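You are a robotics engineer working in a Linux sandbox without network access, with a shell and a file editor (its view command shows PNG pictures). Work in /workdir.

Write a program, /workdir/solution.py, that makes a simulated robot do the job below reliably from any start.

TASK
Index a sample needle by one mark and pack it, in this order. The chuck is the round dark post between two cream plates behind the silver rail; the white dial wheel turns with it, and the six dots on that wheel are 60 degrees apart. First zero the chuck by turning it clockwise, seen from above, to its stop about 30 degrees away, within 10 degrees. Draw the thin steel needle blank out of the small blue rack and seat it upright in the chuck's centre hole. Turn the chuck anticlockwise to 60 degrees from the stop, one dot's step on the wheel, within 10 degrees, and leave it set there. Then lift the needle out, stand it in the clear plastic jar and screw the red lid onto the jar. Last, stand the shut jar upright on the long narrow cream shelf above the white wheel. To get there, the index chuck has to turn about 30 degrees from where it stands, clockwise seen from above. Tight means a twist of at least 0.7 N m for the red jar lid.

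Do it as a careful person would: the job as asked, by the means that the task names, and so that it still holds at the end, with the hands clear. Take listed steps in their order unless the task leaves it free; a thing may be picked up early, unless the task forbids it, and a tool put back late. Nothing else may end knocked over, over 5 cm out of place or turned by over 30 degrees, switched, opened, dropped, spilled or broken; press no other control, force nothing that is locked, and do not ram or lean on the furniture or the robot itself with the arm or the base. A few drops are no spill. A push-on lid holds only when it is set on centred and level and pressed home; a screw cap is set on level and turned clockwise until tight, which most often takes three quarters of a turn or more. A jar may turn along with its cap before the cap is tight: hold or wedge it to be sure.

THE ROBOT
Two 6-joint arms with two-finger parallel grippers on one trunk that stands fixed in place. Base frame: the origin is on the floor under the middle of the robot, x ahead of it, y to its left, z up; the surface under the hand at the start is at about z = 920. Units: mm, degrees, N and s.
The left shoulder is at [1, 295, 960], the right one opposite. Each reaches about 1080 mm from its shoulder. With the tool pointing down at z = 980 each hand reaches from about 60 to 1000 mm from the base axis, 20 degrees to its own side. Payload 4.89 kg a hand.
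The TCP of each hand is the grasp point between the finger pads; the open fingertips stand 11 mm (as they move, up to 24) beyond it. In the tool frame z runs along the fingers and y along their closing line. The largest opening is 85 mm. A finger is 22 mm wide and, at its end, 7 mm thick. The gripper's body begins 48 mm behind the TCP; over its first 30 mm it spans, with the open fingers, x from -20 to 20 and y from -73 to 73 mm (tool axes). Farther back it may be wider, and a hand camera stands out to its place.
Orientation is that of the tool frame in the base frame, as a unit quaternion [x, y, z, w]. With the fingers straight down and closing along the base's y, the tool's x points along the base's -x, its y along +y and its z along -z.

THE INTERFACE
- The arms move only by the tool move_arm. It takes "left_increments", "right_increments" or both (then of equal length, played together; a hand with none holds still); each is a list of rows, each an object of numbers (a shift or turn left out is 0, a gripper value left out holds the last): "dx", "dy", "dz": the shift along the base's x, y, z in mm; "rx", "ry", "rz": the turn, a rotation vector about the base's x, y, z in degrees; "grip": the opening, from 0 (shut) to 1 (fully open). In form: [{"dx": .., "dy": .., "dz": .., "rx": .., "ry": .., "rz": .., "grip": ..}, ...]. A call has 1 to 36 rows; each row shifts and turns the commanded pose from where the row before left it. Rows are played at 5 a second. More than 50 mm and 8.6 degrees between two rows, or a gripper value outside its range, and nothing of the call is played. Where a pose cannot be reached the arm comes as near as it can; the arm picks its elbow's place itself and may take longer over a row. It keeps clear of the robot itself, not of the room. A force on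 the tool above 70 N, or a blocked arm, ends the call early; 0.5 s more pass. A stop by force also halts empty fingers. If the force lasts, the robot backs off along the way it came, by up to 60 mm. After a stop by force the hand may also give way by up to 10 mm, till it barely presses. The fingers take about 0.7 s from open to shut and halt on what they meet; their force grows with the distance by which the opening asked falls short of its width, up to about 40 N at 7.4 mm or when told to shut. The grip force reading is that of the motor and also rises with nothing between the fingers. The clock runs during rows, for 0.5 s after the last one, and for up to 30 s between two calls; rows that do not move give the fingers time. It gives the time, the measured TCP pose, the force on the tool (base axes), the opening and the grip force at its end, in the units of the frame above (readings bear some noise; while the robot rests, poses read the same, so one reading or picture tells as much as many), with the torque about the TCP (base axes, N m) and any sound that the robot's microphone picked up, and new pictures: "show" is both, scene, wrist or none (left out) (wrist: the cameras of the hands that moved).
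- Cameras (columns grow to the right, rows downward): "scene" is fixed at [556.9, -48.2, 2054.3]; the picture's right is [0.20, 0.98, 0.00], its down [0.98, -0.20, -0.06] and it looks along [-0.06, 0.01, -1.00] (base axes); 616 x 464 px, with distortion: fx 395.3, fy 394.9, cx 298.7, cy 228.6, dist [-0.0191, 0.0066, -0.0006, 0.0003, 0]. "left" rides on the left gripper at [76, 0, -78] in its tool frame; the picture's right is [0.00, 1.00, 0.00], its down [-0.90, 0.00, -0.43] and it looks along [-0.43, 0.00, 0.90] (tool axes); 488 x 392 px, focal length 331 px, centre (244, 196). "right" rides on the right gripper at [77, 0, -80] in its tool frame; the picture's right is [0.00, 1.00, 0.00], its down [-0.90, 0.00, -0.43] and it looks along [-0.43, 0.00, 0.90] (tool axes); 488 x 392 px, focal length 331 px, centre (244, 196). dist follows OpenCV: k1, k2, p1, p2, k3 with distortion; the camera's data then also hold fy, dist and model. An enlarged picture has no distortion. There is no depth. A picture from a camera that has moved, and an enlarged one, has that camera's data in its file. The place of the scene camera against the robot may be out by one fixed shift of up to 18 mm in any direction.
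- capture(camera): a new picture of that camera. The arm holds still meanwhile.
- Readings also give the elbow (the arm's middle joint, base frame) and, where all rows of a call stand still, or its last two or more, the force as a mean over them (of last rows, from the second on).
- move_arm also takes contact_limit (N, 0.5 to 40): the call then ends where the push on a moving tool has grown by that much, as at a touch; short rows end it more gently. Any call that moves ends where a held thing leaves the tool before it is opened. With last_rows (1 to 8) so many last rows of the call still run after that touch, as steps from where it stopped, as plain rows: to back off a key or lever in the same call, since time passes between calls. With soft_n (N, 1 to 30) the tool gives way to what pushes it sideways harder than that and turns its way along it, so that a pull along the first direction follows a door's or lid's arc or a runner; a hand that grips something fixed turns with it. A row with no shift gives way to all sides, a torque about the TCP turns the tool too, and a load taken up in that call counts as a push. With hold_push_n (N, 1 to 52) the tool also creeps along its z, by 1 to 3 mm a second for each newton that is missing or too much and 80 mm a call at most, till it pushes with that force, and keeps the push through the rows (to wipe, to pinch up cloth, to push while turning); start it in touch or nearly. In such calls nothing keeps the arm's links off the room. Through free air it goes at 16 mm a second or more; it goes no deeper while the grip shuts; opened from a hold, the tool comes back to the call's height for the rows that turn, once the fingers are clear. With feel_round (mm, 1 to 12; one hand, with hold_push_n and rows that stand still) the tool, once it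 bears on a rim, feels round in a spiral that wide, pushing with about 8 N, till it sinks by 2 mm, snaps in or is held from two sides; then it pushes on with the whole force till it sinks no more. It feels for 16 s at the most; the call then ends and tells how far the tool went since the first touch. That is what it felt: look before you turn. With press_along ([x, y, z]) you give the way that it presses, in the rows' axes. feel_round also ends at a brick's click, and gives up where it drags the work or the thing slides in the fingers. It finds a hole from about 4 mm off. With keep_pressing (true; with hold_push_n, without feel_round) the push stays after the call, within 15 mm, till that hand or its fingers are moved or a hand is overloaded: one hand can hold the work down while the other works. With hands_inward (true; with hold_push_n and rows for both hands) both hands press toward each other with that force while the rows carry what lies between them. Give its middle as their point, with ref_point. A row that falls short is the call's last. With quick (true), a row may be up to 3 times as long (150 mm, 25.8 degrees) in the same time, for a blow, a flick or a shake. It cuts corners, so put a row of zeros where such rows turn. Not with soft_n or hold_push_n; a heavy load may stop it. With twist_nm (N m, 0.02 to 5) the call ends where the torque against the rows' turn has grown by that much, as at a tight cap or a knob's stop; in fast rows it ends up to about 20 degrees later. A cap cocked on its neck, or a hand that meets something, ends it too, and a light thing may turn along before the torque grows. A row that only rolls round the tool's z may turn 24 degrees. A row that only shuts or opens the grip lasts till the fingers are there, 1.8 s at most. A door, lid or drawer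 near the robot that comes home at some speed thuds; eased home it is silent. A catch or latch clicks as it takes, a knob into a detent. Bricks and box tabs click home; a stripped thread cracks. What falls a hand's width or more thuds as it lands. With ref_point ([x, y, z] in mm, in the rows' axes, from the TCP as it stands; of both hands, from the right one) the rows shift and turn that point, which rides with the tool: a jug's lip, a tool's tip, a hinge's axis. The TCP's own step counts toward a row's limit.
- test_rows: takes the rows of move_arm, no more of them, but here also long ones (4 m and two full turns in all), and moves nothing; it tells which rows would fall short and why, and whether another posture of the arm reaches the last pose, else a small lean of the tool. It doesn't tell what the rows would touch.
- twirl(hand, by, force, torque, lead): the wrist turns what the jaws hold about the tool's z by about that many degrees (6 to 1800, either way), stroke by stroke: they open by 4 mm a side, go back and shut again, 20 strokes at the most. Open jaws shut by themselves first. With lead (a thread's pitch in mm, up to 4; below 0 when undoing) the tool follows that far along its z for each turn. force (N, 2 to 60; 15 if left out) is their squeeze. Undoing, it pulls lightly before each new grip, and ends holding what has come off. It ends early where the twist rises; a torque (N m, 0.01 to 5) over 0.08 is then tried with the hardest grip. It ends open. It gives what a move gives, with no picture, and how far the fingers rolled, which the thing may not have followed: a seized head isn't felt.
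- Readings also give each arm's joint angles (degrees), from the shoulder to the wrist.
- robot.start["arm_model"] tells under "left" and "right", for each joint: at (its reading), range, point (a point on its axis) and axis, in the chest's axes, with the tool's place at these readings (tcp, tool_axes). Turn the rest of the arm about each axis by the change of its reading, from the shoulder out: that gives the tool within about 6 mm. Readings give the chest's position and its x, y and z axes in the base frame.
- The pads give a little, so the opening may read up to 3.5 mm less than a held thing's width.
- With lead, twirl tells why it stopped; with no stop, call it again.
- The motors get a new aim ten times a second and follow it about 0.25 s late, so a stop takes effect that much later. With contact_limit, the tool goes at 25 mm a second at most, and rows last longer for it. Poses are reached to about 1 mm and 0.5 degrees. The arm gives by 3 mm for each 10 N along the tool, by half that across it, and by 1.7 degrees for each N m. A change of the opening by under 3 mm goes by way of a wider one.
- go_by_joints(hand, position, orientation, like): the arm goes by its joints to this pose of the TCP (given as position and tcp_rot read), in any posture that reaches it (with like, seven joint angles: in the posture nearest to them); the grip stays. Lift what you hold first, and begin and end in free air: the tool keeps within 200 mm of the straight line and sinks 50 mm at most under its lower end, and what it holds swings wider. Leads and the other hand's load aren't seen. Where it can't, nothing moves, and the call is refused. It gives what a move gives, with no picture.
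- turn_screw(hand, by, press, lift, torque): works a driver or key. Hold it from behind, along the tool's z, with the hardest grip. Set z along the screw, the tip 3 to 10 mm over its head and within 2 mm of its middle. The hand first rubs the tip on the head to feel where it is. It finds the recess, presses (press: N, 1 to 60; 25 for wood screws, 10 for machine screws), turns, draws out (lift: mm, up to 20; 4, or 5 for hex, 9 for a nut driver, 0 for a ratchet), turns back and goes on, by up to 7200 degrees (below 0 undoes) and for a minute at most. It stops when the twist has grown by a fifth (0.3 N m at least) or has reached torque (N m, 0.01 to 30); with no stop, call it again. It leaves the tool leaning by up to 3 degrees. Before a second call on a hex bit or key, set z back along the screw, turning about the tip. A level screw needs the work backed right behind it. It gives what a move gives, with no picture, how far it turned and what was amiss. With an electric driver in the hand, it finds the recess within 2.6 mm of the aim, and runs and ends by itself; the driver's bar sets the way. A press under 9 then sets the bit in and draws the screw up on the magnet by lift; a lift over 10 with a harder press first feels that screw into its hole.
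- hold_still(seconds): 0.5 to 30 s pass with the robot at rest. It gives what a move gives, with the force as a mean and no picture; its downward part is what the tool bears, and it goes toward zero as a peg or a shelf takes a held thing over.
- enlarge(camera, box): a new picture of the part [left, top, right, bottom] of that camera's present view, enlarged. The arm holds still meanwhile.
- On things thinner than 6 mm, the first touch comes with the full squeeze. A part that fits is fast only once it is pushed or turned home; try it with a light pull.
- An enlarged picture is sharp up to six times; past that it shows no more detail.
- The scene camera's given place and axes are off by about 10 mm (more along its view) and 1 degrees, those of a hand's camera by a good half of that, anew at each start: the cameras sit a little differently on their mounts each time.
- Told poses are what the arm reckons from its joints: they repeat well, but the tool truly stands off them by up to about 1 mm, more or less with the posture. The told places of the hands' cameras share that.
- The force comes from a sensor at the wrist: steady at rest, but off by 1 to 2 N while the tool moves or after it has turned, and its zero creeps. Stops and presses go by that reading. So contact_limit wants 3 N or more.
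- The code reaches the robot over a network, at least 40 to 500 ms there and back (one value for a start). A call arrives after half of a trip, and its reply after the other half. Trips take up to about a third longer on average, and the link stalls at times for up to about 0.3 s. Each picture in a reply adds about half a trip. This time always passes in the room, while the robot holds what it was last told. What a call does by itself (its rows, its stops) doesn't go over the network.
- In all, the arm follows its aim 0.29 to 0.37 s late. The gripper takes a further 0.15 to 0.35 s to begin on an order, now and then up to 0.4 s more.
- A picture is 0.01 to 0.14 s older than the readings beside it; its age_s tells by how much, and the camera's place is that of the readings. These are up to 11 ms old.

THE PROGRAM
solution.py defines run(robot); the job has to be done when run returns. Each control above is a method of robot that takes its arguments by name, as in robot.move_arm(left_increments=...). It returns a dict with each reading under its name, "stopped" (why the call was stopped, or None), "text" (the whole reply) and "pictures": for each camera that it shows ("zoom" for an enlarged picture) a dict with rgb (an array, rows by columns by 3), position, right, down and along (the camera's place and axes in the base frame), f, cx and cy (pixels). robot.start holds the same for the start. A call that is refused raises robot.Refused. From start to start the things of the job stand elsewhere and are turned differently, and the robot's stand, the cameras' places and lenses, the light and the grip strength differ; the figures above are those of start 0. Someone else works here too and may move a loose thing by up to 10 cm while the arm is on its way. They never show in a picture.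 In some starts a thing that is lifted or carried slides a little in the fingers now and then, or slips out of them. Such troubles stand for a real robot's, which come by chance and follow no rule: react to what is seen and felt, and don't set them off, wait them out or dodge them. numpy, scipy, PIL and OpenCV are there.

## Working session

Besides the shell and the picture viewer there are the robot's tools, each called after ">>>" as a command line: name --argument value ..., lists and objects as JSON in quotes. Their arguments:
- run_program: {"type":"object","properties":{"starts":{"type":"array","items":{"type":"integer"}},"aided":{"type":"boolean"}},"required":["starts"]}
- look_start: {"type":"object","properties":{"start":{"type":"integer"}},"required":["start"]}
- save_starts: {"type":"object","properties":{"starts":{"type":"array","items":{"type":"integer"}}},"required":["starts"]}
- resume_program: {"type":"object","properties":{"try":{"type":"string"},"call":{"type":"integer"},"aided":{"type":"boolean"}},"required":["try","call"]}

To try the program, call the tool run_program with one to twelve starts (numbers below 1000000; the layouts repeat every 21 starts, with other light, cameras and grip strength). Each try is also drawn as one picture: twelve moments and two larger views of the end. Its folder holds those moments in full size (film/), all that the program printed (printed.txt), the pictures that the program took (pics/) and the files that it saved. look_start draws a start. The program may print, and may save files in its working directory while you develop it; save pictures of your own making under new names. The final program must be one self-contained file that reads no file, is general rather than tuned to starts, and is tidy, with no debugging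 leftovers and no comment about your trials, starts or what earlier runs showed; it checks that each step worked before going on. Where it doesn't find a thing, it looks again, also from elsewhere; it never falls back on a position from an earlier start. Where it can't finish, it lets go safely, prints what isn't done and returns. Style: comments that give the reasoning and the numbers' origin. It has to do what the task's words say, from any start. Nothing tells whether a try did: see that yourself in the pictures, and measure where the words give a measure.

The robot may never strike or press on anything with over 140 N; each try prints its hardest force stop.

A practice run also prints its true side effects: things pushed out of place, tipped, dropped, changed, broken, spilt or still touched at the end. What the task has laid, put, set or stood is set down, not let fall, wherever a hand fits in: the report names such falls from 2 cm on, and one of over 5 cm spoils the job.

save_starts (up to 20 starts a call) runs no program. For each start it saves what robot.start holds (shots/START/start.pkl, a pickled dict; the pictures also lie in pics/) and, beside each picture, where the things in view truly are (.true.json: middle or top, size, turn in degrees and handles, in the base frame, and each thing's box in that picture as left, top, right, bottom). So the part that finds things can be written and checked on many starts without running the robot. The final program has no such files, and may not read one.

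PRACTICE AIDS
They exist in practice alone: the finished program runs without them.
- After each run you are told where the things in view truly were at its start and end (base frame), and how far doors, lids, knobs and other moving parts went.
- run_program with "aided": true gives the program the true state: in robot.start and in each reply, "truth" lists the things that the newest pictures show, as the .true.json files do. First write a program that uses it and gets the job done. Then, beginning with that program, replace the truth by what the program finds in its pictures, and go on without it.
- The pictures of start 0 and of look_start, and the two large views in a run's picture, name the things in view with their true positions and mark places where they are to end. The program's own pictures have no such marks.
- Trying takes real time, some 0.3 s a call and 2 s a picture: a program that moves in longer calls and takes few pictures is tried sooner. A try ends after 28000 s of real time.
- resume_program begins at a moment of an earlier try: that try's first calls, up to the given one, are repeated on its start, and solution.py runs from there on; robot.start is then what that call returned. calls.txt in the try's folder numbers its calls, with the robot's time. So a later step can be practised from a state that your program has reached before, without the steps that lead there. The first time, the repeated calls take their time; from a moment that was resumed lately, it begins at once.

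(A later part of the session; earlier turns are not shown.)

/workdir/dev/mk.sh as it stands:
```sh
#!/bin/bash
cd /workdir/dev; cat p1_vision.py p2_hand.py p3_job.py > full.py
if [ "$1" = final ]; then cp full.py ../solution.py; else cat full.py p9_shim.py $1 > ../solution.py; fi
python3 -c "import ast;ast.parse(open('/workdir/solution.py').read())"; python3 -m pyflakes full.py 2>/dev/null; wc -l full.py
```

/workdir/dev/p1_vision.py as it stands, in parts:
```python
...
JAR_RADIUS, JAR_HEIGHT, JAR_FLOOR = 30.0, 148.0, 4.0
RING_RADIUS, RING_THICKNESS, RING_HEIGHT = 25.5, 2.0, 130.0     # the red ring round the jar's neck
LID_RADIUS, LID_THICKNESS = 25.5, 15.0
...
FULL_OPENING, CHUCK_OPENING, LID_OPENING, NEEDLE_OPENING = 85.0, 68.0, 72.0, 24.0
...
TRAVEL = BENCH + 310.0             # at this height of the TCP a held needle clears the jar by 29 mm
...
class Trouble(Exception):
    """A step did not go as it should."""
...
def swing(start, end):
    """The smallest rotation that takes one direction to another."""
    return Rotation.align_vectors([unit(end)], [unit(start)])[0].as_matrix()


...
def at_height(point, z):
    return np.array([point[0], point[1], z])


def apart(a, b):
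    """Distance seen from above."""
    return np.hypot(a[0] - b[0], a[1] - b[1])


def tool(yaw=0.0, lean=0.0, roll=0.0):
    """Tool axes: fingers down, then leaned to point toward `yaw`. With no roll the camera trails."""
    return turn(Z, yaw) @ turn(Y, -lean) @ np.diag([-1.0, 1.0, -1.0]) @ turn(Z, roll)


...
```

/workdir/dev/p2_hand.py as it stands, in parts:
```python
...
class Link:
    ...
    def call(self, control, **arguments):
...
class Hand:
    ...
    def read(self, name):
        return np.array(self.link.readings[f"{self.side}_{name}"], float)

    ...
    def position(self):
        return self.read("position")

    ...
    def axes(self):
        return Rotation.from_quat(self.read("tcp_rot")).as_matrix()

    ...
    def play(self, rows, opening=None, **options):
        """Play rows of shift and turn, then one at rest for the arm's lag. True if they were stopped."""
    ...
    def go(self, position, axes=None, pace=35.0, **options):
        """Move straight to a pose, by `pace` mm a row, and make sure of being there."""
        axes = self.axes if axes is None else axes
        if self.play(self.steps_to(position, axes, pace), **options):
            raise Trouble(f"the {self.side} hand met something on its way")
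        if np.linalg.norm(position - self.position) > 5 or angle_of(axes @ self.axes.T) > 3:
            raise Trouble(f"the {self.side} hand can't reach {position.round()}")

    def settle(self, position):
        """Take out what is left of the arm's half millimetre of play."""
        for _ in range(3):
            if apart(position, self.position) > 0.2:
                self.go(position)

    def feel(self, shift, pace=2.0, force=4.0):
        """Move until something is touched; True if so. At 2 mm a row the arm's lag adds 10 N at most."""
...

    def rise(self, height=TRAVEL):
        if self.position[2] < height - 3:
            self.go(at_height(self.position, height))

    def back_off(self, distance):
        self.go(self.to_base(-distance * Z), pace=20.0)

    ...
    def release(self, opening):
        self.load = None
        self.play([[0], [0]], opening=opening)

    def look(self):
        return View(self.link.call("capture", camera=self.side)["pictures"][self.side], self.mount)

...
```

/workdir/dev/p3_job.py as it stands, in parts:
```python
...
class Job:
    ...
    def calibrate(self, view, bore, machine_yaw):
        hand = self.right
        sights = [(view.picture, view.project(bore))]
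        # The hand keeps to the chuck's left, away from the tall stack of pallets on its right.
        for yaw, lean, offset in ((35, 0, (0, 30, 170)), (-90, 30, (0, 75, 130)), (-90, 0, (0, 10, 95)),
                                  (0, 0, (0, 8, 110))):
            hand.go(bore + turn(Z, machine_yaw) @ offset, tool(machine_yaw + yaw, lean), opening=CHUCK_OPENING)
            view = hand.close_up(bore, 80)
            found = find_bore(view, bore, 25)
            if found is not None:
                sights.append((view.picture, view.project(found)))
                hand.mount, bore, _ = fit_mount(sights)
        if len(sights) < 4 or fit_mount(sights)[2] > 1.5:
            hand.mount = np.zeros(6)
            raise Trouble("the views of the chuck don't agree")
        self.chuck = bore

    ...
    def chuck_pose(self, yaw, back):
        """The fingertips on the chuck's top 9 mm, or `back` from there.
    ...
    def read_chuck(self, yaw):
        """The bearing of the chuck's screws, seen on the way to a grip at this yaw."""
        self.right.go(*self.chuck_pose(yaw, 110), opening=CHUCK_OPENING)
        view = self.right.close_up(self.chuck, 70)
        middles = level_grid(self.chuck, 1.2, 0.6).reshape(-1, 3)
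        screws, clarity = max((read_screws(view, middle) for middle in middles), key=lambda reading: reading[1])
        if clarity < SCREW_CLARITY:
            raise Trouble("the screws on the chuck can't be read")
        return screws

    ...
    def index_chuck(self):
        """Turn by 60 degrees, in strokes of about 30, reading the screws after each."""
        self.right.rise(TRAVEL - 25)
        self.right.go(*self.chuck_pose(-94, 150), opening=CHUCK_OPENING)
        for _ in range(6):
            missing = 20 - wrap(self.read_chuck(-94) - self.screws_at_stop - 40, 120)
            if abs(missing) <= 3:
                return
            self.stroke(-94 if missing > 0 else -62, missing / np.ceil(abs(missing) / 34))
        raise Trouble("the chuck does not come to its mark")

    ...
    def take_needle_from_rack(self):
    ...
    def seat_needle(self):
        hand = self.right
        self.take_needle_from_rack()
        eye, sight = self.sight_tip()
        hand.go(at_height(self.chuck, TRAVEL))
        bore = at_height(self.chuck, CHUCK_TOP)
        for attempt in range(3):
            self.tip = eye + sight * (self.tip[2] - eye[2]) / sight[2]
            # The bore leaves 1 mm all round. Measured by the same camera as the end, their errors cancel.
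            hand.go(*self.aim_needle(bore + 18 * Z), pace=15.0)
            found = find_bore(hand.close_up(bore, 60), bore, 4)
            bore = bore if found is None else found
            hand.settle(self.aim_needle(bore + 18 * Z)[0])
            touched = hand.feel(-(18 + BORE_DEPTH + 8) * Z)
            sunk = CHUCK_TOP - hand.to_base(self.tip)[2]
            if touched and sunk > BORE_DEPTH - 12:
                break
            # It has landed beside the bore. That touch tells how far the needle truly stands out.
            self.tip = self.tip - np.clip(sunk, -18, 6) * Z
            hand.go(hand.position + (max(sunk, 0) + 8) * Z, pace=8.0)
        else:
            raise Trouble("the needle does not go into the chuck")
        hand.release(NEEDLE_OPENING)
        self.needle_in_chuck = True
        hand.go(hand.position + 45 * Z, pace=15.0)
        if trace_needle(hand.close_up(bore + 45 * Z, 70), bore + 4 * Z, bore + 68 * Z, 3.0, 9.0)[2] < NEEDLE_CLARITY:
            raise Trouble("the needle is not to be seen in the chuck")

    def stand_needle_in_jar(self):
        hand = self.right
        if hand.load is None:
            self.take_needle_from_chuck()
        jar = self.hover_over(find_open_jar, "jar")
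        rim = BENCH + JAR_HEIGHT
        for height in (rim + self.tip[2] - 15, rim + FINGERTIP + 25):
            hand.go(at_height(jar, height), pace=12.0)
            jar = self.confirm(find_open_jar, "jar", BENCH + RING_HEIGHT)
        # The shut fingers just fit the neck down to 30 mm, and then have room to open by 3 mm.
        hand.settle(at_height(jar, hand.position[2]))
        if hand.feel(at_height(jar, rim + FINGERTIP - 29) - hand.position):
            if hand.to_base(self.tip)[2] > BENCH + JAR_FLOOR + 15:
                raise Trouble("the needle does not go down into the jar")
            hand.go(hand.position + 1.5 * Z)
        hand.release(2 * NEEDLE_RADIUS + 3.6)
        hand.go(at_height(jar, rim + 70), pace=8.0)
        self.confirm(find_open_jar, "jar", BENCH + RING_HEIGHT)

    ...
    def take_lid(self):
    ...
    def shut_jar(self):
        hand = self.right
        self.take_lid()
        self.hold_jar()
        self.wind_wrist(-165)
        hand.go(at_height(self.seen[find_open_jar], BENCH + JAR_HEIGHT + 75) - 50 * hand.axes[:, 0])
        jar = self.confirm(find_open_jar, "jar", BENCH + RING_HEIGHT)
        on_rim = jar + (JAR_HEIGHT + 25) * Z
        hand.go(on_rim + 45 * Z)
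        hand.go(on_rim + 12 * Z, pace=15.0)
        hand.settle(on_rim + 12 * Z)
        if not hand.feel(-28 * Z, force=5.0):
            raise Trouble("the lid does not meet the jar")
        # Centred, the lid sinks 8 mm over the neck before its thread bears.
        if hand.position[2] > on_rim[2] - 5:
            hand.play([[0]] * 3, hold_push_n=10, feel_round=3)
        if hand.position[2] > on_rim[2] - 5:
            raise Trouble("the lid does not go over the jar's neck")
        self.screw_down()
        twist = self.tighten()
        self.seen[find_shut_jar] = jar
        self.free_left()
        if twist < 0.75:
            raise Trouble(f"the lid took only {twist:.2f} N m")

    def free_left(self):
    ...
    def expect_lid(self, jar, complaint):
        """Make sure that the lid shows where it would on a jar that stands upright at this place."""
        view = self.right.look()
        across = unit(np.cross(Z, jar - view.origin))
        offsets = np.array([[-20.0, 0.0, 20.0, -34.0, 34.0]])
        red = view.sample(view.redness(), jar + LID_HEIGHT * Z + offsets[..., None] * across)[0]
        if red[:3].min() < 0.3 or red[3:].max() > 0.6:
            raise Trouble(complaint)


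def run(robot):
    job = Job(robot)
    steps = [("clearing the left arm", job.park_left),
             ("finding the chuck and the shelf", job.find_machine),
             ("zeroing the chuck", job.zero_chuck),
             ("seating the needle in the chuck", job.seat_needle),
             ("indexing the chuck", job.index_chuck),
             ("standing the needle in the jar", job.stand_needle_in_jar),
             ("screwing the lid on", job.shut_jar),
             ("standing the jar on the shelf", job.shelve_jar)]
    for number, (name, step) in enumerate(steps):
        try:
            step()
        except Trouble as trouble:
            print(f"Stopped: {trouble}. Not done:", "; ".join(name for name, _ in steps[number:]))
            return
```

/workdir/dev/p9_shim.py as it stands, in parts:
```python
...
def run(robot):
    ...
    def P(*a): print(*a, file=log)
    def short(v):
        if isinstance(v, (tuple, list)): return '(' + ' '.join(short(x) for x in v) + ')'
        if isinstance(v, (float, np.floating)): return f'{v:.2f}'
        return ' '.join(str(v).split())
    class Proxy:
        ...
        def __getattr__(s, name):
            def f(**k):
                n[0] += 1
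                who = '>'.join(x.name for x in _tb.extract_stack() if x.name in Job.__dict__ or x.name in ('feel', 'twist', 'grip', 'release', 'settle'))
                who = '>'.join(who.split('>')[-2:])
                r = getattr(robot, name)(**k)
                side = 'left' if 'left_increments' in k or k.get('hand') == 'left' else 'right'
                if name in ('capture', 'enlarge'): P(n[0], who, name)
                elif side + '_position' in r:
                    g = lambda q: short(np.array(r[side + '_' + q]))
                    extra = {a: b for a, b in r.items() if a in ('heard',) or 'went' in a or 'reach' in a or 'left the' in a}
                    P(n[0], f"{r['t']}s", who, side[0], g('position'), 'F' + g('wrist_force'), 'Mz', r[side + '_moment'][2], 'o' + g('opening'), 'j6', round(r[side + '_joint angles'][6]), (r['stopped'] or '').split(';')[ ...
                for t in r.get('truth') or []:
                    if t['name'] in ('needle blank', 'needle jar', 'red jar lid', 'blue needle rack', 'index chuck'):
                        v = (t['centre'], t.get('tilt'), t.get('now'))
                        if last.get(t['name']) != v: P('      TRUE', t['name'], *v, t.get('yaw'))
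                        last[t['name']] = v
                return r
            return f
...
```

View /workdir/dev/m.png

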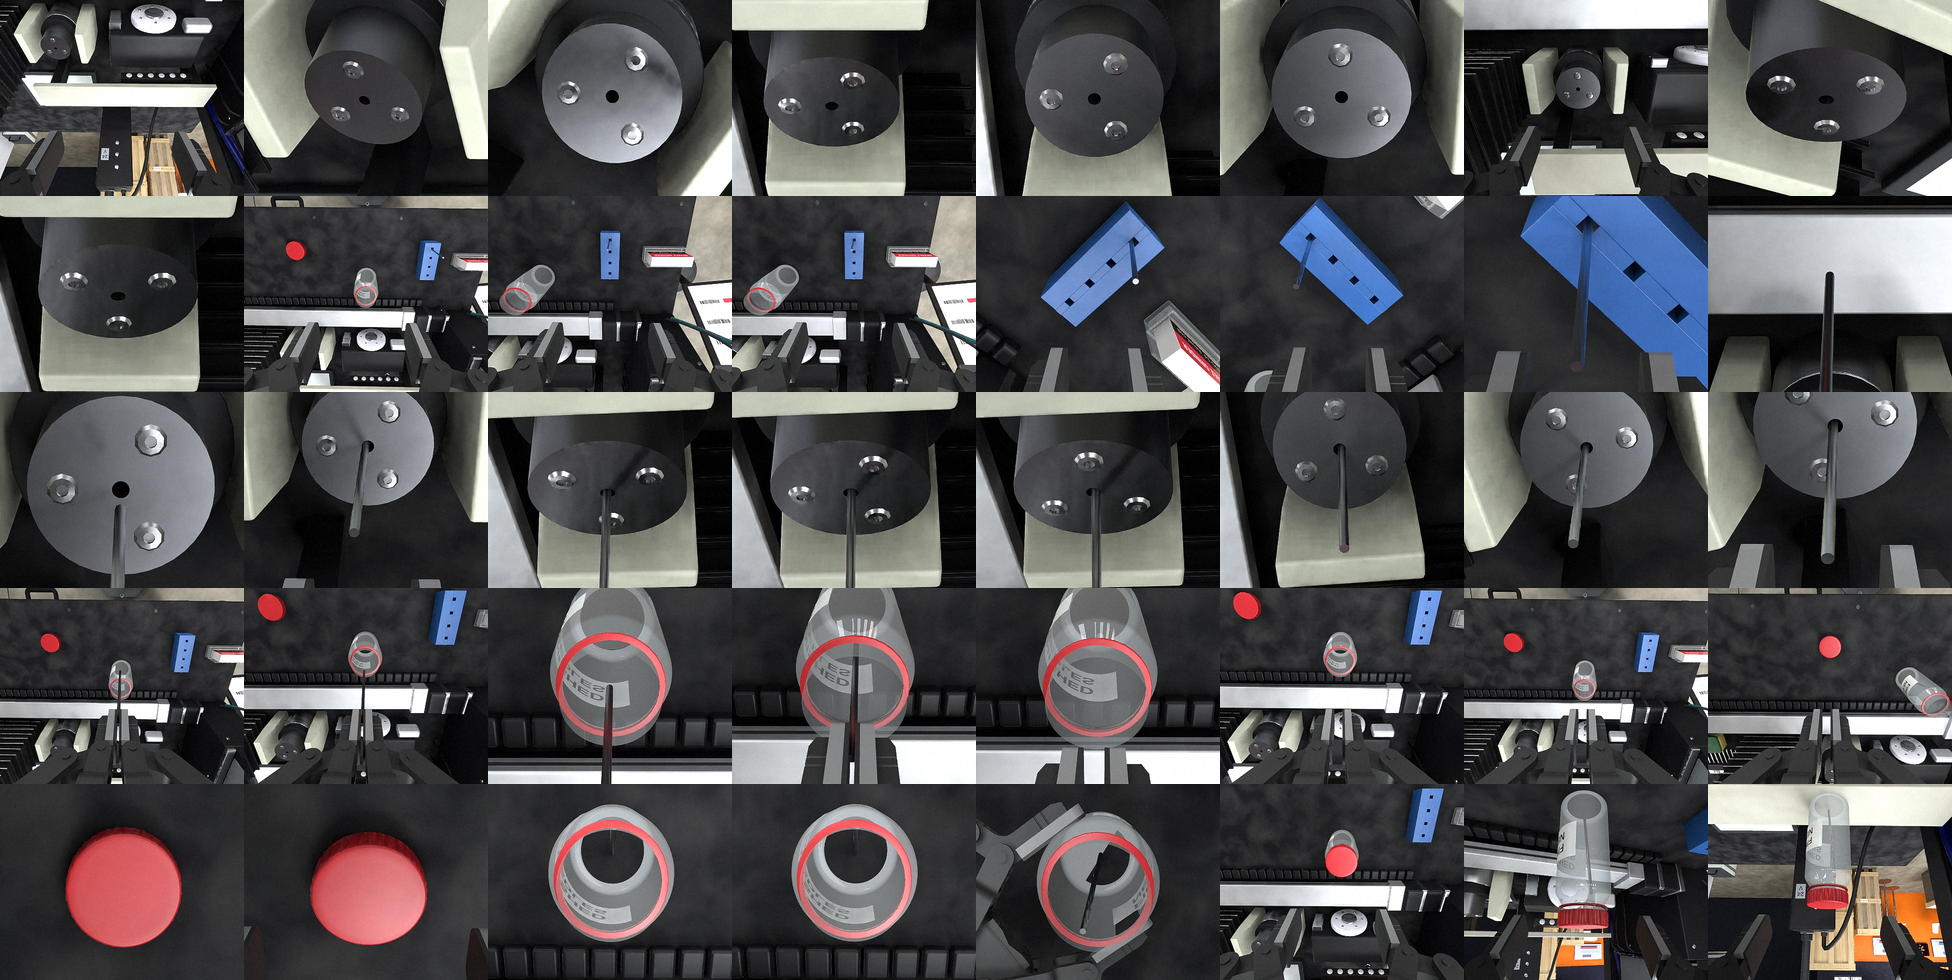

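```bash
cd /workdir/dev && cat ../runs/009_start0/pics/057_zoom.json | tr -d ' \n' | head -c 400; echo; python3 - <<'E'
def sub(f,*pairs):
    s=open(f).read()
    for a,b in pairs:
        assert s.count(a)==1,(f,a,s.count(a))
        s=s.replace(a,b)
    open(f,'w').write(s)
import inspect
open('ed.py','w').write('''def sub(f,*pairs):
    f='/workdir/dev/'+f
    s=open(f).read()
    for a,b in pairs:
        assert s.count(a)==1,(f,a,s.count(a))
        s=s.replace(a,b)
    open(f,'w').write(s)
def fn(f,name,new):
    """replace the function/method called name"""
    import ast
    f='/workdir/dev/'+f
    s=open(f).read();L=s.split('\\n')
    n=[x for x in ast.walk(ast.parse(s)) if isinstance(x,ast.FunctionDef) and x.name==name]
    assert len(n)==1,(name,len(n))
    L[n[0].lineno-1:n[0].end_lineno]=new.strip('\\n').split('\\n') if new else []
    open(f,'w').write('\\n'.join(L))
''')
from ed import *
fn('p2_hand.py','settle','''
    def settle(self, position):
        """Take out the last half millimetre. The arm answers such small steps about twofold."""
        for _ in range(4):
            if apart(position, self.position) > 0.25:
                self.play([at_height(position - self.position, 0) / 2])
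''')
fn('p2_hand.py','rise','''
    def rise(self, height=TRAVEL):
        """Go straight up, and let the fingers point down."""
        if self.position[2] < height - 3:
            self.go(at_height(self.position, height), swing(self.axes[:, 2], -Z) @ self.axes)
''')
sub('p3_job.py',
('''"""The bearing of the chuck's screws, seen on the way to a grip at this yaw."""
        self.right.go(*self.chuck_pose(yaw, 110), opening=CHUCK_OPENING)''','''"""The bearing of the chuck's screws, seen from where a stroke at this yaw sets out."""
        self.right.go(self.chuck + 135 * Z, tool(self.machine_yaw + yaw), pace=25.0, opening=CHUCK_OPENING)'''),
('''        self.right.rise(TRAVEL - 25)
        self.right.go(*self.chuck_pose(-94, 150), opening=CHUCK_OPENING)
''',''),
('''        self.right.rise(TRAVEL - 25)
        needle''','        needle'),
('(-90, 30, (0, 75, 130))','(-60, 30, (-35, 60, 115))'),
('''        try:
            step()
        except Trouble as trouble:
''','''        try:
            job.persist(step)
        except Trouble as trouble:
'''),
('''        self.take_needle_from_rack()
        eye''','''        if hand.load is None:
            self.take_needle_from_rack()
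        eye'''),
('''        self.take_lid()
        self.hold''','''        if hand.load is None:
            self.take_lid()
        self.hold'''),
('''            raise Trouble(complaint)
''','''            raise Trouble(complaint)

    # ---- trouble

    def persist(self, step):
        """Do a step; after a mishap get clear, look again and begin it anew."""
        for tries_left in (2, 1, 0):
            try:
                return step()
            except Trouble as trouble:
                if not tries_left or "slipped" in str(trouble):
                    self.right.look()
                    self.right.link.call("capture", camera="scene")
                    raise
                self.get_clear()

    def get_clear(self):
        hand = self.right
        if hand.load is None and hand.read("grip_force") > 10:
            hand.release(min(hand.read("opening") + 9, FULL_OPENING))
        hand.rise()
        if apart(self.left.position, self.left_rest[0]) > 20:
            self.free_left()
'''))
sub('p1_vision.py',('25.5, 2.0, 130.0','25.5, 2.0, 131.5'))
sub('p9_shim.py',('''                        v = (t['centre'], t.get('tilt'), t.get('now'))
                        if last.get(t['name']) != v: P('      TRUE', t['name'], *v, t.get('yaw'))
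                        last[t['name']] = v
''','''                        if 'right_position' in r: last['r'] = r
                        q = last['r']; Rm = Rotation.from_quat(q['right_tcp_rot']).as_matrix()
                        w = np.r_[t['centre'], t.get('tilt') or t.get('now') or 0]; l = (w[:3] - q['right_position']) @ Rm
                        o = last.get(t['name'])
                        if o is None or (abs(w - o[0]).max() > 1.5 and abs(l - o[1]).max() > 1.6):
                            P('      TRUE', t['name'], w, t.get('yaw'), 'in tool ' + short(l) if np.linalg.norm(l) < 130 else ''); last[t['name']] = (w, l)
                        elif abs(w - o[0]).max() > 1.5: last[t['name']] = (w, o[1])
                        else: last[t['name']] = (o[0], l)
'''))
E
./mk.sh; cat > lg.sh <<'E'
#!/bin/bash
# lg.sh RUN_startS [grep pattern] [width]
for d in /workdir/runs/$1*/; do echo "== $d"; sed 's/stopped in row/STOP/; s/the force on the tool changed by as much as was asked//; s/(right hand): //; s/  */ /g' $d/log.txt | grep -E "${2:-.}" | cut -c1-${3:-170}; done
E
```

```text
{"position":[608.1,-184.0,1269.4],"right":[-0.0037,1.0,0.0025],"down":[0.8987,0.0021,0.4387],"along":[0.4387,0.0038,-0.8987],"f":1641.4,"cx":258.9,"cy":387.0,"age_s":0.055}
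999 full.py
```

>>> run_program --starts '[7,18,13,1,2,3]' --aided true

```text
start 7: the program ran to its end; ended at 359 s after 176 calls; force stops 0; side effects: none; picture: runs/011_start7/film.png
truly, at the start (base frame, mm): index chuck middle [685.0, -133.0, 1006.0], turned to 30.0 degrees (shut 0.0, open 240.0); needle blank middle [366.0, 125.0, 986.0], turned -90.0 degrees; index chuck bore top [685.0, -133.0, 1000.0], turned -60.0 degrees; needle jar middle [488.0, -180.0, 994.0], turned -124.0 degrees; narrow feed shelf top [800.0, 10.0, 1078.0], turned -90.0 degrees; blue needle rack middle [400.0, 127.0, 942.0], turned 0.0 degrees; red jar lid middle [380.0, -150.0, 927.0], turned -90.0 degrees; banded card pack middle [402.0, 345.0, 957.0], turned -90.0 degrees; white index wheel middle [654.0, 68.0, 975.0], turned to 30.0 degrees (shut 0.0, open 240.0); needle pallet middle [711.0, -322.0, 1196.0], turned -90.0 degrees; card holder middle [400.0, 345.0, 950.0], turned -90.0 degrees; needle pallet middle [710.0, -321.0, 1176.0], turned -91.0 degrees; needle pallet middle [711.0, -323.0, 1155.0], turned -90.0 degrees; needle pallet middle [710.0, -322.0, 1135.0], turned -90.0 degrees
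truly, at the end (base frame, mm): index chuck middle [685.0, -133.0, 1006.0], turned to 59.9 degrees (shut 0.0, open 240.0); needle blank middle [800.0, 36.0, 1141.0], turned -71.0 degrees; index chuck bore top [685.0, -133.0, 1000.0], turned -30.0 degrees; needle jar middle [797.0, 27.0, 1152.0], turned -135.0 degrees; banded card pack middle [402.0, 345.0, 957.0], turned -90.0 degrees; card holder middle [400.0, 345.0, 950.0], turned -90.0 degrees; blue needle rack middle [400.0, 127.0, 942.0], turned 0.0 degrees; red jar lid middle [797.0, 27.0, 1222.0], turned -174.0 degrees; white index wheel middle [654.0, 68.0, 975.0], turned to 59.9 degrees (shut 0.0, open 240.0)
truly, parts that move: index chuck turns from 0 (shut) to 240 (open) degrees: 30 at the start, 0 to 59.9 on the way, 59.9 at the end; white index wheel turns from 0 (shut) to 240 (open) degrees: 30 at the start, 0 to 59.9 on the way, 59.9 at the end

start 18: the program ran to its end; ended at 201 s after 118 calls; force stops 0; side effects: needle jar/cap is still touched; picture: runs/011_start18/film.png
truly, at the start (base frame, mm): index chuck middle [735.0, -183.0, 1006.0], turned to 30.0 degrees (shut 0.0, open 240.0); needle blank middle [416.0, 174.0, 986.0], turned -90.0 degrees; index chuck bore top [735.0, -183.0, 1000.0], turned -60.0 degrees; needle jar middle [399.0, 15.0, 994.0], turned 65.0 degrees; narrow feed shelf top [850.0, -40.0, 1078.0], turned -90.0 degrees; blue needle rack middle [450.0, 176.0, 942.0], turned 0.0 degrees; banded card pack middle [452.0, 295.0, 957.0], turned -90.0 degrees; card holder middle [450.0, 295.0, 950.0], turned -90.0 degrees; red jar lid middle [430.0, -200.0, 927.0], turned -90.0 degrees; white index wheel middle [704.0, 18.0, 975.0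], turned to 30.0 degrees (shut 0.0, open 240.0)
truly, at the end (base frame, mm): index chuck middle [735.0, -183.0, 1006.0], turned to 59.2 degrees (shut 0.0, open 240.0); needle blank middle [410.0, 16.0, 983.0], turned -62.0 degrees; index chuck bore top [735.0, -183.0, 1000.0], turned -31.0 degrees; needle jar middle [399.0, 15.0, 994.0], turned 65.0 degrees; narrow feed shelf top [850.0, -40.0, 1078.0], turned -90.0 degrees; red jar lid middle [449.0, 15.0, 1216.0], turned -128.0 degrees; banded card pack middle [452.0, 295.0, 957.0], turned -90.0 degrees; blue needle rack middle [451.0, 176.0, 942.0], turned 0.0 degrees; card holder middle [450.0, 295.0, 950.0], turned -90.0 degrees; white index wheel middle [704.0, 18.0, 975.0], turned to 59.2 degrees (shut 0.0, open 240.0)
truly, parts that move: index chuck turns from 0 (shut) to 240 (open) degrees: 30 at the start, 0.5 to 59.2 on the way, 59.2 at the end; white index wheel turns from 0 (shut) to 240 (open) degrees: 30 at the start, 0.5 to 59.2 on the way, 59.2 at the end
Stopped: the left hand can't reach [ 332.  459. 1201.]. Not done: screwing the lid on; standing the jar on the shelf

start 13: the program ran to its end; ended at 181 s after 109 calls; force stops 0; side effects: none; picture: runs/011_start13/film.png
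truly, at the start (base frame, mm): index chuck middle [685.0, -133.0, 1006.0], turned to 30.0 degrees (shut 0.0, open 240.0); needle blank middle [366.0, 117.0, 986.0], turned -90.0 degrees; index chuck bore top [685.0, -133.0, 1000.0], turned -60.0 degrees; needle jar middle [359.0, 29.0, 994.0], turned -105.0 degrees; narrow feed shelf top [800.0, 10.0, 1078.0], turned -90.0 degrees; blue needle rack middle [400.0, 119.0, 942.0], turned 0.0 degrees; banded card pack middle [402.0, 345.0, 957.0], turned -90.0 degrees; red jar lid middle [380.0, -150.0, 927.0], turned -90.0 degrees; card holder middle [400.0, 345.0, 950.0], turned -90.0 degrees; needle pallet middle [711.0, -322.0, 1196.0], turned -90.0 degrees; needle pallet middle [710.0, -321.0, 1176.0], turned -91.0 degrees; needle pallet middle [711.0, -323.0, 1155.0], turned -90.0 degrees; white index wheel middle [654.0, 68.0, 975.0], turned to 30.0 degrees (shut 0.0, open 240.0); needle pallet middle [710.0, -322.0, 1135.0], turned -90.0 degrees; needle pallet middle [711.0, -321.0, 1114.0], turned -91.0 degrees
truly, at the end (base frame, mm): index chuck middle [685.0, -133.0, 1006.0], turned to 60.6 degrees (shut 0.0, open 240.0); needle blank middle [386.0, 25.0, 983.0], turned -59.0 degrees; index chuck bore top [685.0, -133.0, 1000.0], turned -29.0 degrees; needle jar middle [375.0, 27.0, 994.0], turned -104.0 degrees; narrow feed shelf top [800.0, 10.0, 1078.0], turned -90.0 degrees; needle pallet middle [710.0, -321.0, 1176.0], turned -91.0 degrees; needle pallet middle [711.0, -322.0, 1196.0], turned -90.0 degrees; needle pallet middle [711.0, -323.0, 1155.0], turned -90.0 degrees; needle pallet middle [710.0, -322.0, 1135.0], turned -90.0 degrees; needle pallet middle [711.0, -321.0, 1114.0], turned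 -91.0 degrees; needle pallet middle [710.0, -323.0, 1094.0], turned -90.0 degrees; needle pallet middle [711.0, -322.0, 1073.0], turned -90.0 degrees; needle pallet middle [710.0, -321.0, 1053.0], turned -91.0 degrees; needle pallet middle [711.0, -323.0, 1033.0], turned -90.0 degrees; needle pallet middle [710.0, -322.0, 1012.0], turned -90.0 degrees; needle pallet middle [711.0, -321.0, 992.0], turned -91.0 degrees
truly, parts that move: index chuck turns from 0 (shut) to 240 (open) degrees: 30 at the start, 0.3 to 60.6 on the way, 60.6 at the end; white index wheel turns from 0 (shut) to 240 (open) degrees: 30 at the start, 0.3 to 60.6 on the way, 60.6 at the end
Stopped: the needle is not to be seen in the chuck. Not done: standing the needle in the jar; screwing the lid on; standing the jar on the shelf

start 1: the program ran to its end; ended at 275 s after 162 calls; force stops 0; side effects: none; picture: runs/011_start1/film.png
truly, at the start (base frame, mm): index chuck middle [685.0, -133.0, 1006.0], turned to 30.0 degrees (shut 0.0, open 240.0); needle blank middle [366.0, 202.0, 986.0], turned -90.0 degrees; index chuck bore top [685.0, -133.0, 1000.0], turned -60.0 degrees; needle jar middle [486.0, -3.0, 994.0], turned -132.0 degrees; narrow feed shelf top [800.0, 10.0, 1078.0], turned -90.0 degrees; blue needle rack middle [400.0, 204.0, 942.0], turned 0.0 degrees; red jar lid middle [380.0, -150.0, 927.0], turned -90.0 degrees; banded card pack middle [402.0, 345.0, 957.0], turned -90.0 degrees; card holder middle [400.0, 345.0, 950.0], turned -90.0 degrees; needle pallet middle [711.0, -322.0, 1196.0], turned -90.0 degrees; needle pallet middle [710.0, -321.0, 1176.0], turned -91.0 degrees; needle pallet middle [711.0, -323.0, 1155.0], turned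 -90.0 degrees; needle pallet middle [710.0, -322.0, 1135.0], turned -90.0 degrees; needle pallet middle [711.0, -321.0, 1114.0], turned -91.0 degrees; white index wheel middle [654.0, 68.0, 975.0], turned to 30.0 degrees (shut 0.0, open 240.0); needle pallet middle [710.0, -323.0, 1094.0], turned -90.0 degrees
truly, at the end (base frame, mm): index chuck middle [685.0, -133.0, 1006.0], turned to 58.8 degrees (shut 0.0, open 240.0); needle blank middle [811.0, 18.0, 1141.0], turned -80.0 degrees; index chuck bore top [685.0, -133.0, 1000.0], turned -31.0 degrees; needle jar middle [800.0, 23.0, 1152.0], turned -150.0 degrees; narrow feed shelf top [800.0, 10.0, 1078.0], turned -90.0 degrees; banded card pack middle [402.0, 345.0, 957.0], turned -90.0 degrees; card holder middle [400.0, 345.0, 950.0], turned -90.0 degrees; blue needle rack middle [400.0, 204.0, 942.0], turned 0.0 degrees; red jar lid middle [800.0, 23.0, 1222.0], turned 170.0 degrees; white index wheel middle [654.0, 68.0, 975.0], turned to 58.8 degrees (shut 0.0, open 240.0)
truly, parts that move: index chuck turns from 0 (shut) to 240 (open) degrees: 30 at the start, 0.3 to 58.8 on the way, 58.8 at the end; white index wheel turns from 0 (shut) to 240 (open) degrees: 30 at the start, 0.3 to 58.8 on the way, 58.8 at the end

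start 2: the program ran to its end; ended at 268 s after 129 calls; force stops 0; side effects: needle jar/cap is still touched; picture: runs/011_start2/film.png
truly, at the start (base frame, mm): index chuck middle [685.0, -133.0, 1006.0], turned to 30.0 degrees (shut 0.0, open 240.0); needle blank middle [366.0, 109.0, 986.0], turned -90.0 degrees; index chuck bore top [685.0, -133.0, 1000.0], turned -60.0 degrees; needle jar middle [328.0, -66.0, 994.0], turned -31.0 degrees; narrow feed shelf top [800.0, 10.0, 1078.0], turned -90.0 degrees; blue needle rack middle [400.0, 111.0, 942.0], turned 0.0 degrees; needle pallet middle [711.0, -322.0, 1196.0], turned -90.0 degrees; needle pallet middle [710.0, -321.0, 1176.0], turned -91.0 degrees; needle pallet middle [711.0, -323.0, 1155.0], turned -90.0 degrees; banded card pack middle [402.0, 345.0, 957.0], turned -90.0 degrees; needle pallet middle [710.0, -322.0, 1135.0], turned -90.0 degrees; white index wheel middle [654.0, 68.0, 975.0], turned to 30.0 degrees (shut 0.0, open 240.0); card holder middle [400.0, 345.0, 950.0], turned -90.0 degrees; needle pallet middle [711.0, -321.0, 1114.0], turned -91.0 degrees; red jar lid middle [380.0, -150.0, 927.0], turned -90.0 degrees; needle pallet middle [710.0, -323.0, 1094.0], turned -90.0 degrees
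truly, at the end (base frame, mm): index chuck middle [685.0, -133.0, 1006.0], turned to 60.2 degrees (shut 0.0, open 240.0); needle blank middle [339.0, -26.0, 983.0], turned -61.0 degrees; index chuck bore top [685.0, -133.0, 1000.0], turned -30.0 degrees; needle jar middle [350.0, -25.0, 994.0], turned -31.0 degrees; narrow feed shelf top [800.0, 10.0, 1078.0], turned -90.0 degrees; red jar lid middle [399.0, -26.0, 1212.0], turned -125.0 degrees; banded card pack middle [402.0, 345.0, 957.0], turned -90.0 degrees; card holder middle [400.0, 345.0, 950.0], turned -90.0 degrees; blue needle rack middle [400.0, 111.0, 942.0], turned 0.0 degrees; white index wheel middle [654.0, 68.0, 975.0], turned to 60.2 degrees (shut 0.0, open 240.0); needle pallet middle [711.0, -322.0, 1196.0], turned -90.0 degrees; needle pallet middle [710.0, -321.0, 1176.0], turned -91.0 degrees; needle pallet middle [711.0, -323.0, 1155.0], turned -90.0 degrees; needle pallet middle [710.0, -322.0, 1135.0], turned -90.0 degrees; needle pallet middle [711.0, -321.0, 1114.0], turned -91.0 degrees
truly, parts that move: index chuck turns from 0 (shut) to 240 (open) degrees: 30 at the start, 0.2 to 60.2 on the way, 60.2 at the end; white index wheel turns from 0 (shut) to 240 (open) degrees: 30 at the start, 0.2 to 60.2 on the way, 60.2 at the end
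Stopped: the left hand can't reach [ 331.  470. 1202.]. Not done: screwing the lid on; standing the jar on the shelf

start 3: the program ran to its end; ended at 200 s after 121 calls; force stops 0; side effects: none; picture: runs/011_start3/film.png
truly, at the start (base frame, mm): index chuck middle [685.0, -183.0, 1006.0], turned to 30.0 degrees (shut 0.0, open 240.0); needle blank middle [415.0, 98.0, 986.0], turned -90.0 degrees; index chuck bore top [685.0, -183.0, 1000.0], turned -60.0 degrees; needle jar middle [334.0, -26.0, 994.0], turned 120.0 degrees; narrow feed shelf top [800.0, -40.0, 1078.0], turned -90.0 degrees; needle pallet middle [711.0, -372.0, 1196.0], turned -90.0 degrees; needle pallet middle [710.0, -371.0, 1176.0], turned -91.0 degrees; blue needle rack middle [449.0, 100.0, 942.0], turned 0.0 degrees; red jar lid middle [380.0, -200.0, 927.0], turned -90.0 degrees; needle pallet middle [711.0, -373.0, 1155.0], turned -90.0 degrees; needle pallet middle [710.0, -372.0, 1135.0], turned -90.0 degrees; needle pallet middle [711.0, -371.0, 1114.0], turned -91.0 degrees; needle pallet middle [710.0, -373.0, 1094.0], turned -90.0 degrees; needle pallet middle [711.0, -372.0, 1073.0], turned -90.0 degrees; needle pallet middle [710.0, -371.0, 1053.0], turned -91.0 degrees; banded card pack middle [402.0, 295.0, 957.0], turned -90.0 degrees
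truly, at the end (base frame, mm): index chuck middle [685.0, -183.0, 1006.0], turned to 60.9 degrees (shut 0.0, open 240.0); needle blank middle [345.0, -21.0, 980.0], turned -59.0 degrees; index chuck bore top [685.0, -183.0, 1000.0], turned -29.0 degrees; needle jar middle [344.0, -24.0, 994.0], turned 118.0 degrees; narrow feed shelf top [800.0, -40.0, 1078.0], turned -90.0 degrees; needle pallet middle [710.0, -371.0, 1176.0], turned -91.0 degrees; needle pallet middle [711.0, -372.0, 1196.0], turned -90.0 degrees; needle pallet middle [711.0, -373.0, 1155.0], turned -90.0 degrees; needle pallet middle [710.0, -372.0, 1135.0], turned -90.0 degrees; needle pallet middle [711.0, -371.0, 1114.0], turned -91.0 degrees; needle pallet middle [710.0, -373.0, 1094.0], turned -90.0 degrees; needle pallet middle [711.0, -372.0, 1073.0], turned -90.0 degrees; needle pallet middle [710.0, -371.0, 1053.0], turned -91.0 degrees; needle pallet middle [711.0, -373.0, 1033.0], turned -90.0 degrees; needle pallet middle [710.0, -372.0, 1012.0], turned -90.0 degrees; needle pallet middle [711.0, -371.0, 992.0], turned -91.0 degrees
truly, parts that move: index chuck turns from 0 (shut) to 240 (open) degrees: 30 at the start, 0.4 to 60.9 on the way, 60.9 at the end; white index wheel turns from 0 (shut) to 240 (open) degrees: 30 at the start, 0.4 to 60.9 on the way, 60.9 at the end
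Stopped: the needle is not to be seen in the chuck. Not done: standing the needle in the jar; screwing the lid on; standing the jar on the shelf
```

```bash
cd /workdir/dev; ./lg.sh 011 "TROUBLE|real|= tighten|find_shelf|seat_needle>feel|shut_jar>feel" 140; for s in 13 3; do ./lg.sh 011_start$s | grep -B18 -m1 TROUBLE; done;  ./lg.sh 011_start18 . 300| grep -B2 -m1 TROUBLE
```

```text
== /workdir/runs/011_start1/
 find_shelf ([ 793.7 20.2 1078. ] 0.00) [0.7s]
 find_shelf ([ 797. 24. 1078.] 0.00) [0.6s]
50 80.4s seat_needle>feel r [ 683.9 -131.9 1132. ] F[0.5 0.3 1.3] Mz 0.02 o3.3 j6 14 STOP 34 
128 204.3s shut_jar>feel r [ 485.6 -0.8 1093.6] F[0.3 0.6 1.3] Mz 0.01 o50.4 j6 -163 STOP 9 
 = tighten 0.99
real 525
== /workdir/runs/011_start13/
 find_shelf ([ 801.9 14.1 1078. ] -1.00) [0.6s]
 find_shelf ([ 798.8 20.6 1078. ] -1.00) [0.6s]
50 84.4s seat_needle>feel r [ 685.7 -132.5 1132.4] F[-0.1 0.1 0.9] Mz 0.01 o3.2 j6 15 STOP 33 
!!! TROUBLE the jar has moved
!!! TROUBLE the needle is not to be seen in the chuck
!!! TROUBLE the needle is not to be seen in the chuck
real 326
== /workdir/runs/011_start18/
 find_shelf ([ 854.2 -18.4 1078. ] -1.00) [0.7s]
 find_shelf ([ 853.4 -20.3 1078. ] 0.00) [0.7s]
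50 88.9s seat_needle>feel r [ 733.4 -182.2 1131.7] F[ 0.2 -0.1 0.8] Mz 0.01 o3.3 j6 9 STOP 34 
!!! TROUBLE the left hand can't reach [ 332. 76. 1171.]
!!! TROUBLE the left hand can't reach [ 332. 459. 1201.]
real 351
== /workdir/runs/011_start2/
 find_shelf ([ 810.9 26.9 1078. ] 0.00) 
 find_shelf ([ 803.7 27.6 1078. ] -1.00) [0.7s]
50 105.7s seat_needle>feel r [ 684. -132.2 1131.6] F[ 0.3 -0.2 0.8] Mz 0.0 o3.2 j6 15 STOP 34 
!!! TROUBLE the left hand can't reach [ 291. 44. 1171.]
!!! TROUBLE the left hand can't reach [ 331. 470. 1202.]
real 435
== /workdir/runs/011_start3/
 find_shelf ([ 797.2 -24.5 1078. ] -1.00) [0.7s]
 find_shelf ([ 799.1 -29. 1078. ] 0.00) [0.6s]
50 80.8s seat_needle>feel r [ 685.2 -184. 1171.2] F[ 0.2 -0.4 0. ] Mz 0.0 o3.2 j6 9 STOP 12 
54 86.7s seat_needle>feel r [ 685.2 -183.3 1171.3] F[0.2 0.8 0.4] Mz -0.03 o3.2 j6 9 STOP 13 
62 101.5s seat_needle>feel r [ 684.8 -184.1 1131.3] F[-0.3 -0.6 -0.4] Mz 0.02 o3.2 j6 9 STOP 34 
!!! TROUBLE the jar has moved
!!! TROUBLE the needle is not to be seen in the chuck
!!! TROUBLE the needle is not to be seen in the chuck
real 358
== /workdir/runs/011_start7/
 find_shelf ([ 807.5 36.5 1078. ] -1.00) [0.6s]
 find_shelf ([ 799.4 25.8 1078. ] 0.00) [0.7s]
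50 94.0s seat_needle>feel r [ 685.1 -131.7 1132.1] F[-0.2 0.3 0.4] Mz 0.0 o3.3 j6 14 STOP 33 
139 259.4s shut_jar>feel r [ 487. -219.5 1093.8] F[-0.7 -0.4 1.2] Mz 0.0 o50.2 j6 -164 STOP 9 
 = tighten 0.90
real 736
86 145.8s persist>stand_needle_in_jar r [ 359. 29.5 1186.2] F[-0.5 -1. -0.1] Mz 0.0 o3.2 j6 42 
87 stand_needle_in_jar>confirm enlarge
 find_open_jar [359.6 29.9 920. ] 
88 148.2s persist>stand_needle_in_jar r [ 360. 30.4 1117.2] F[-0.2 0. -0.4] Mz 0.01 o3.2 j6 42 
89 stand_needle_in_jar>confirm enlarge
 find_open_jar [359.5 30. 920. ] 
90 149.4s stand_needle_in_jar>settle r [ 360. 30.5 1117.3] F[ 0.1 -0.2 0.1] Mz 0.0 o3.2 j6 42 
91 150.6s stand_needle_in_jar>settle r [ 360. 30.5 1117.3] F[-0.2 -0.7 0.1] Mz 0.0 o3.2 j6 42 
92 151.7s stand_needle_in_jar>settle r [ 359.3 29.6 1117.5] F[-0.1 -0.5 -0.1] Mz 0.0 o3.2 j6 42 
93 152.9s stand_needle_in_jar>settle r [ 359.3 29.6 1117.5] F[-0.6 -0.2 -0.2] Mz 0.0 o3.2 j6 42 
94 159.4s stand_needle_in_jar>feel r [ 359.5 30. 1064.1] F[ 0.1 -0.6 -0.4] Mz 0.01 o3.2 j6 42 
95 161.5s stand_needle_in_jar>release r [ 359.4 30.2 1066.7] F[-0.3 -0.4 6.1] Mz 0.02 o9.7 j6 42 
 TRUE needle blank [358. 32. 984. 1.] -59.0 in tool [ 1.2 1.5 82.7]
96 164.2s persist>stand_needle_in_jar r [ 359.8 29.9 1134.9] F[ 0.1 -1.1 -0.6] Mz 0.0 o6.1 j6 42 
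 TRUE needle blank [386. 25. 983. 12.] -59.0 
 TRUE needle jar [375. 27. 994. 0.] -104.0 
97 stand_needle_in_jar>confirm enlarge
 find_open_jar [375.7 28.1 920. ] 
!!! TROUBLE the jar has moved
98 163.5s persist>stand_needle_in_jar r [ 334.6 -26.7 1186.9] F[-2. -1.1 0.6] Mz -0.02 o3.2 j6 39 
99 stand_needle_in_jar>confirm enlarge
 find_open_jar [333.8 -26.8 920. ] 
100 165.8s persist>stand_needle_in_jar r [ 333.9 -26.8 1116.1] F[-1.3 -0.4 0.9] Mz -0.01 o3.2 j6 39 
101 stand_needle_in_jar>confirm enlarge
 find_open_jar [333.9 -26.4 920. ] 
102 167.2s stand_needle_in_jar>settle r [ 334. -26.8 1116.2] F[-1. -0.2 1. ] Mz -0.03 o3.2 j6 39 
103 168.4s stand_needle_in_jar>settle r [ 334. -26.7 1116.2] F[-1.1 -0.6 1. ] Mz -0.02 o3.2 j6 39 
104 169.6s stand_needle_in_jar>settle r [ 334. -26.7 1116.2] F[-1.2 -0.3 0.9] Mz -0.02 o3.2 j6 39 
105 170.8s stand_needle_in_jar>settle r [ 334. -26.8 1116.2] F[-1.5 -0.3 0.6] Mz -0.02 o3.2 j6 39 
106 177.2s stand_needle_in_jar>feel r [ 334.4 -26.5 1062.2] F[-0.1 0.2 0.6] Mz -0.01 o3.2 j6 39 
107 179.2s stand_needle_in_jar>release r [ 334.4 -26.6 1062.3] F[-0.5 0. 0.6] Mz -0.01 o8.1 j6 39 
 TRUE needle blank [333. -27. 984. 0.] -59.0 in tool [ 1.2 -0.4 78.3]
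108 182.2s persist>stand_needle_in_jar r [ 333.9 -26.7 1138.9] F[ 0.5 0.2 -0.4] Mz -0.01 o7.1 j6 39 
 TRUE needle blank [345. -21. 980. 23.] -59.0 
 TRUE needle jar [344. -24. 994. 0.] 118.0 
109 stand_needle_in_jar>confirm enlarge
 find_open_jar [343.9 -24.6 920. ] 
!!! TROUBLE the jar has moved
 find_open_jar [397.1 15.2 920. ] 
114 196.2s shut_jar>hold_jar l [ 391.1 496. 1194.5] F[0.4 1.5 2.3] Mz -0.07 o85.1 j6 -3 {'left hand out of reach, approached as far as the arm can': "row 3 (row 3: the arm can't take that pose from this posture; short by 22.0 mm and 4.0 degrees)"}
!!! TROUBLE the left hand can't reach [ 332. 76. 1171.]
```

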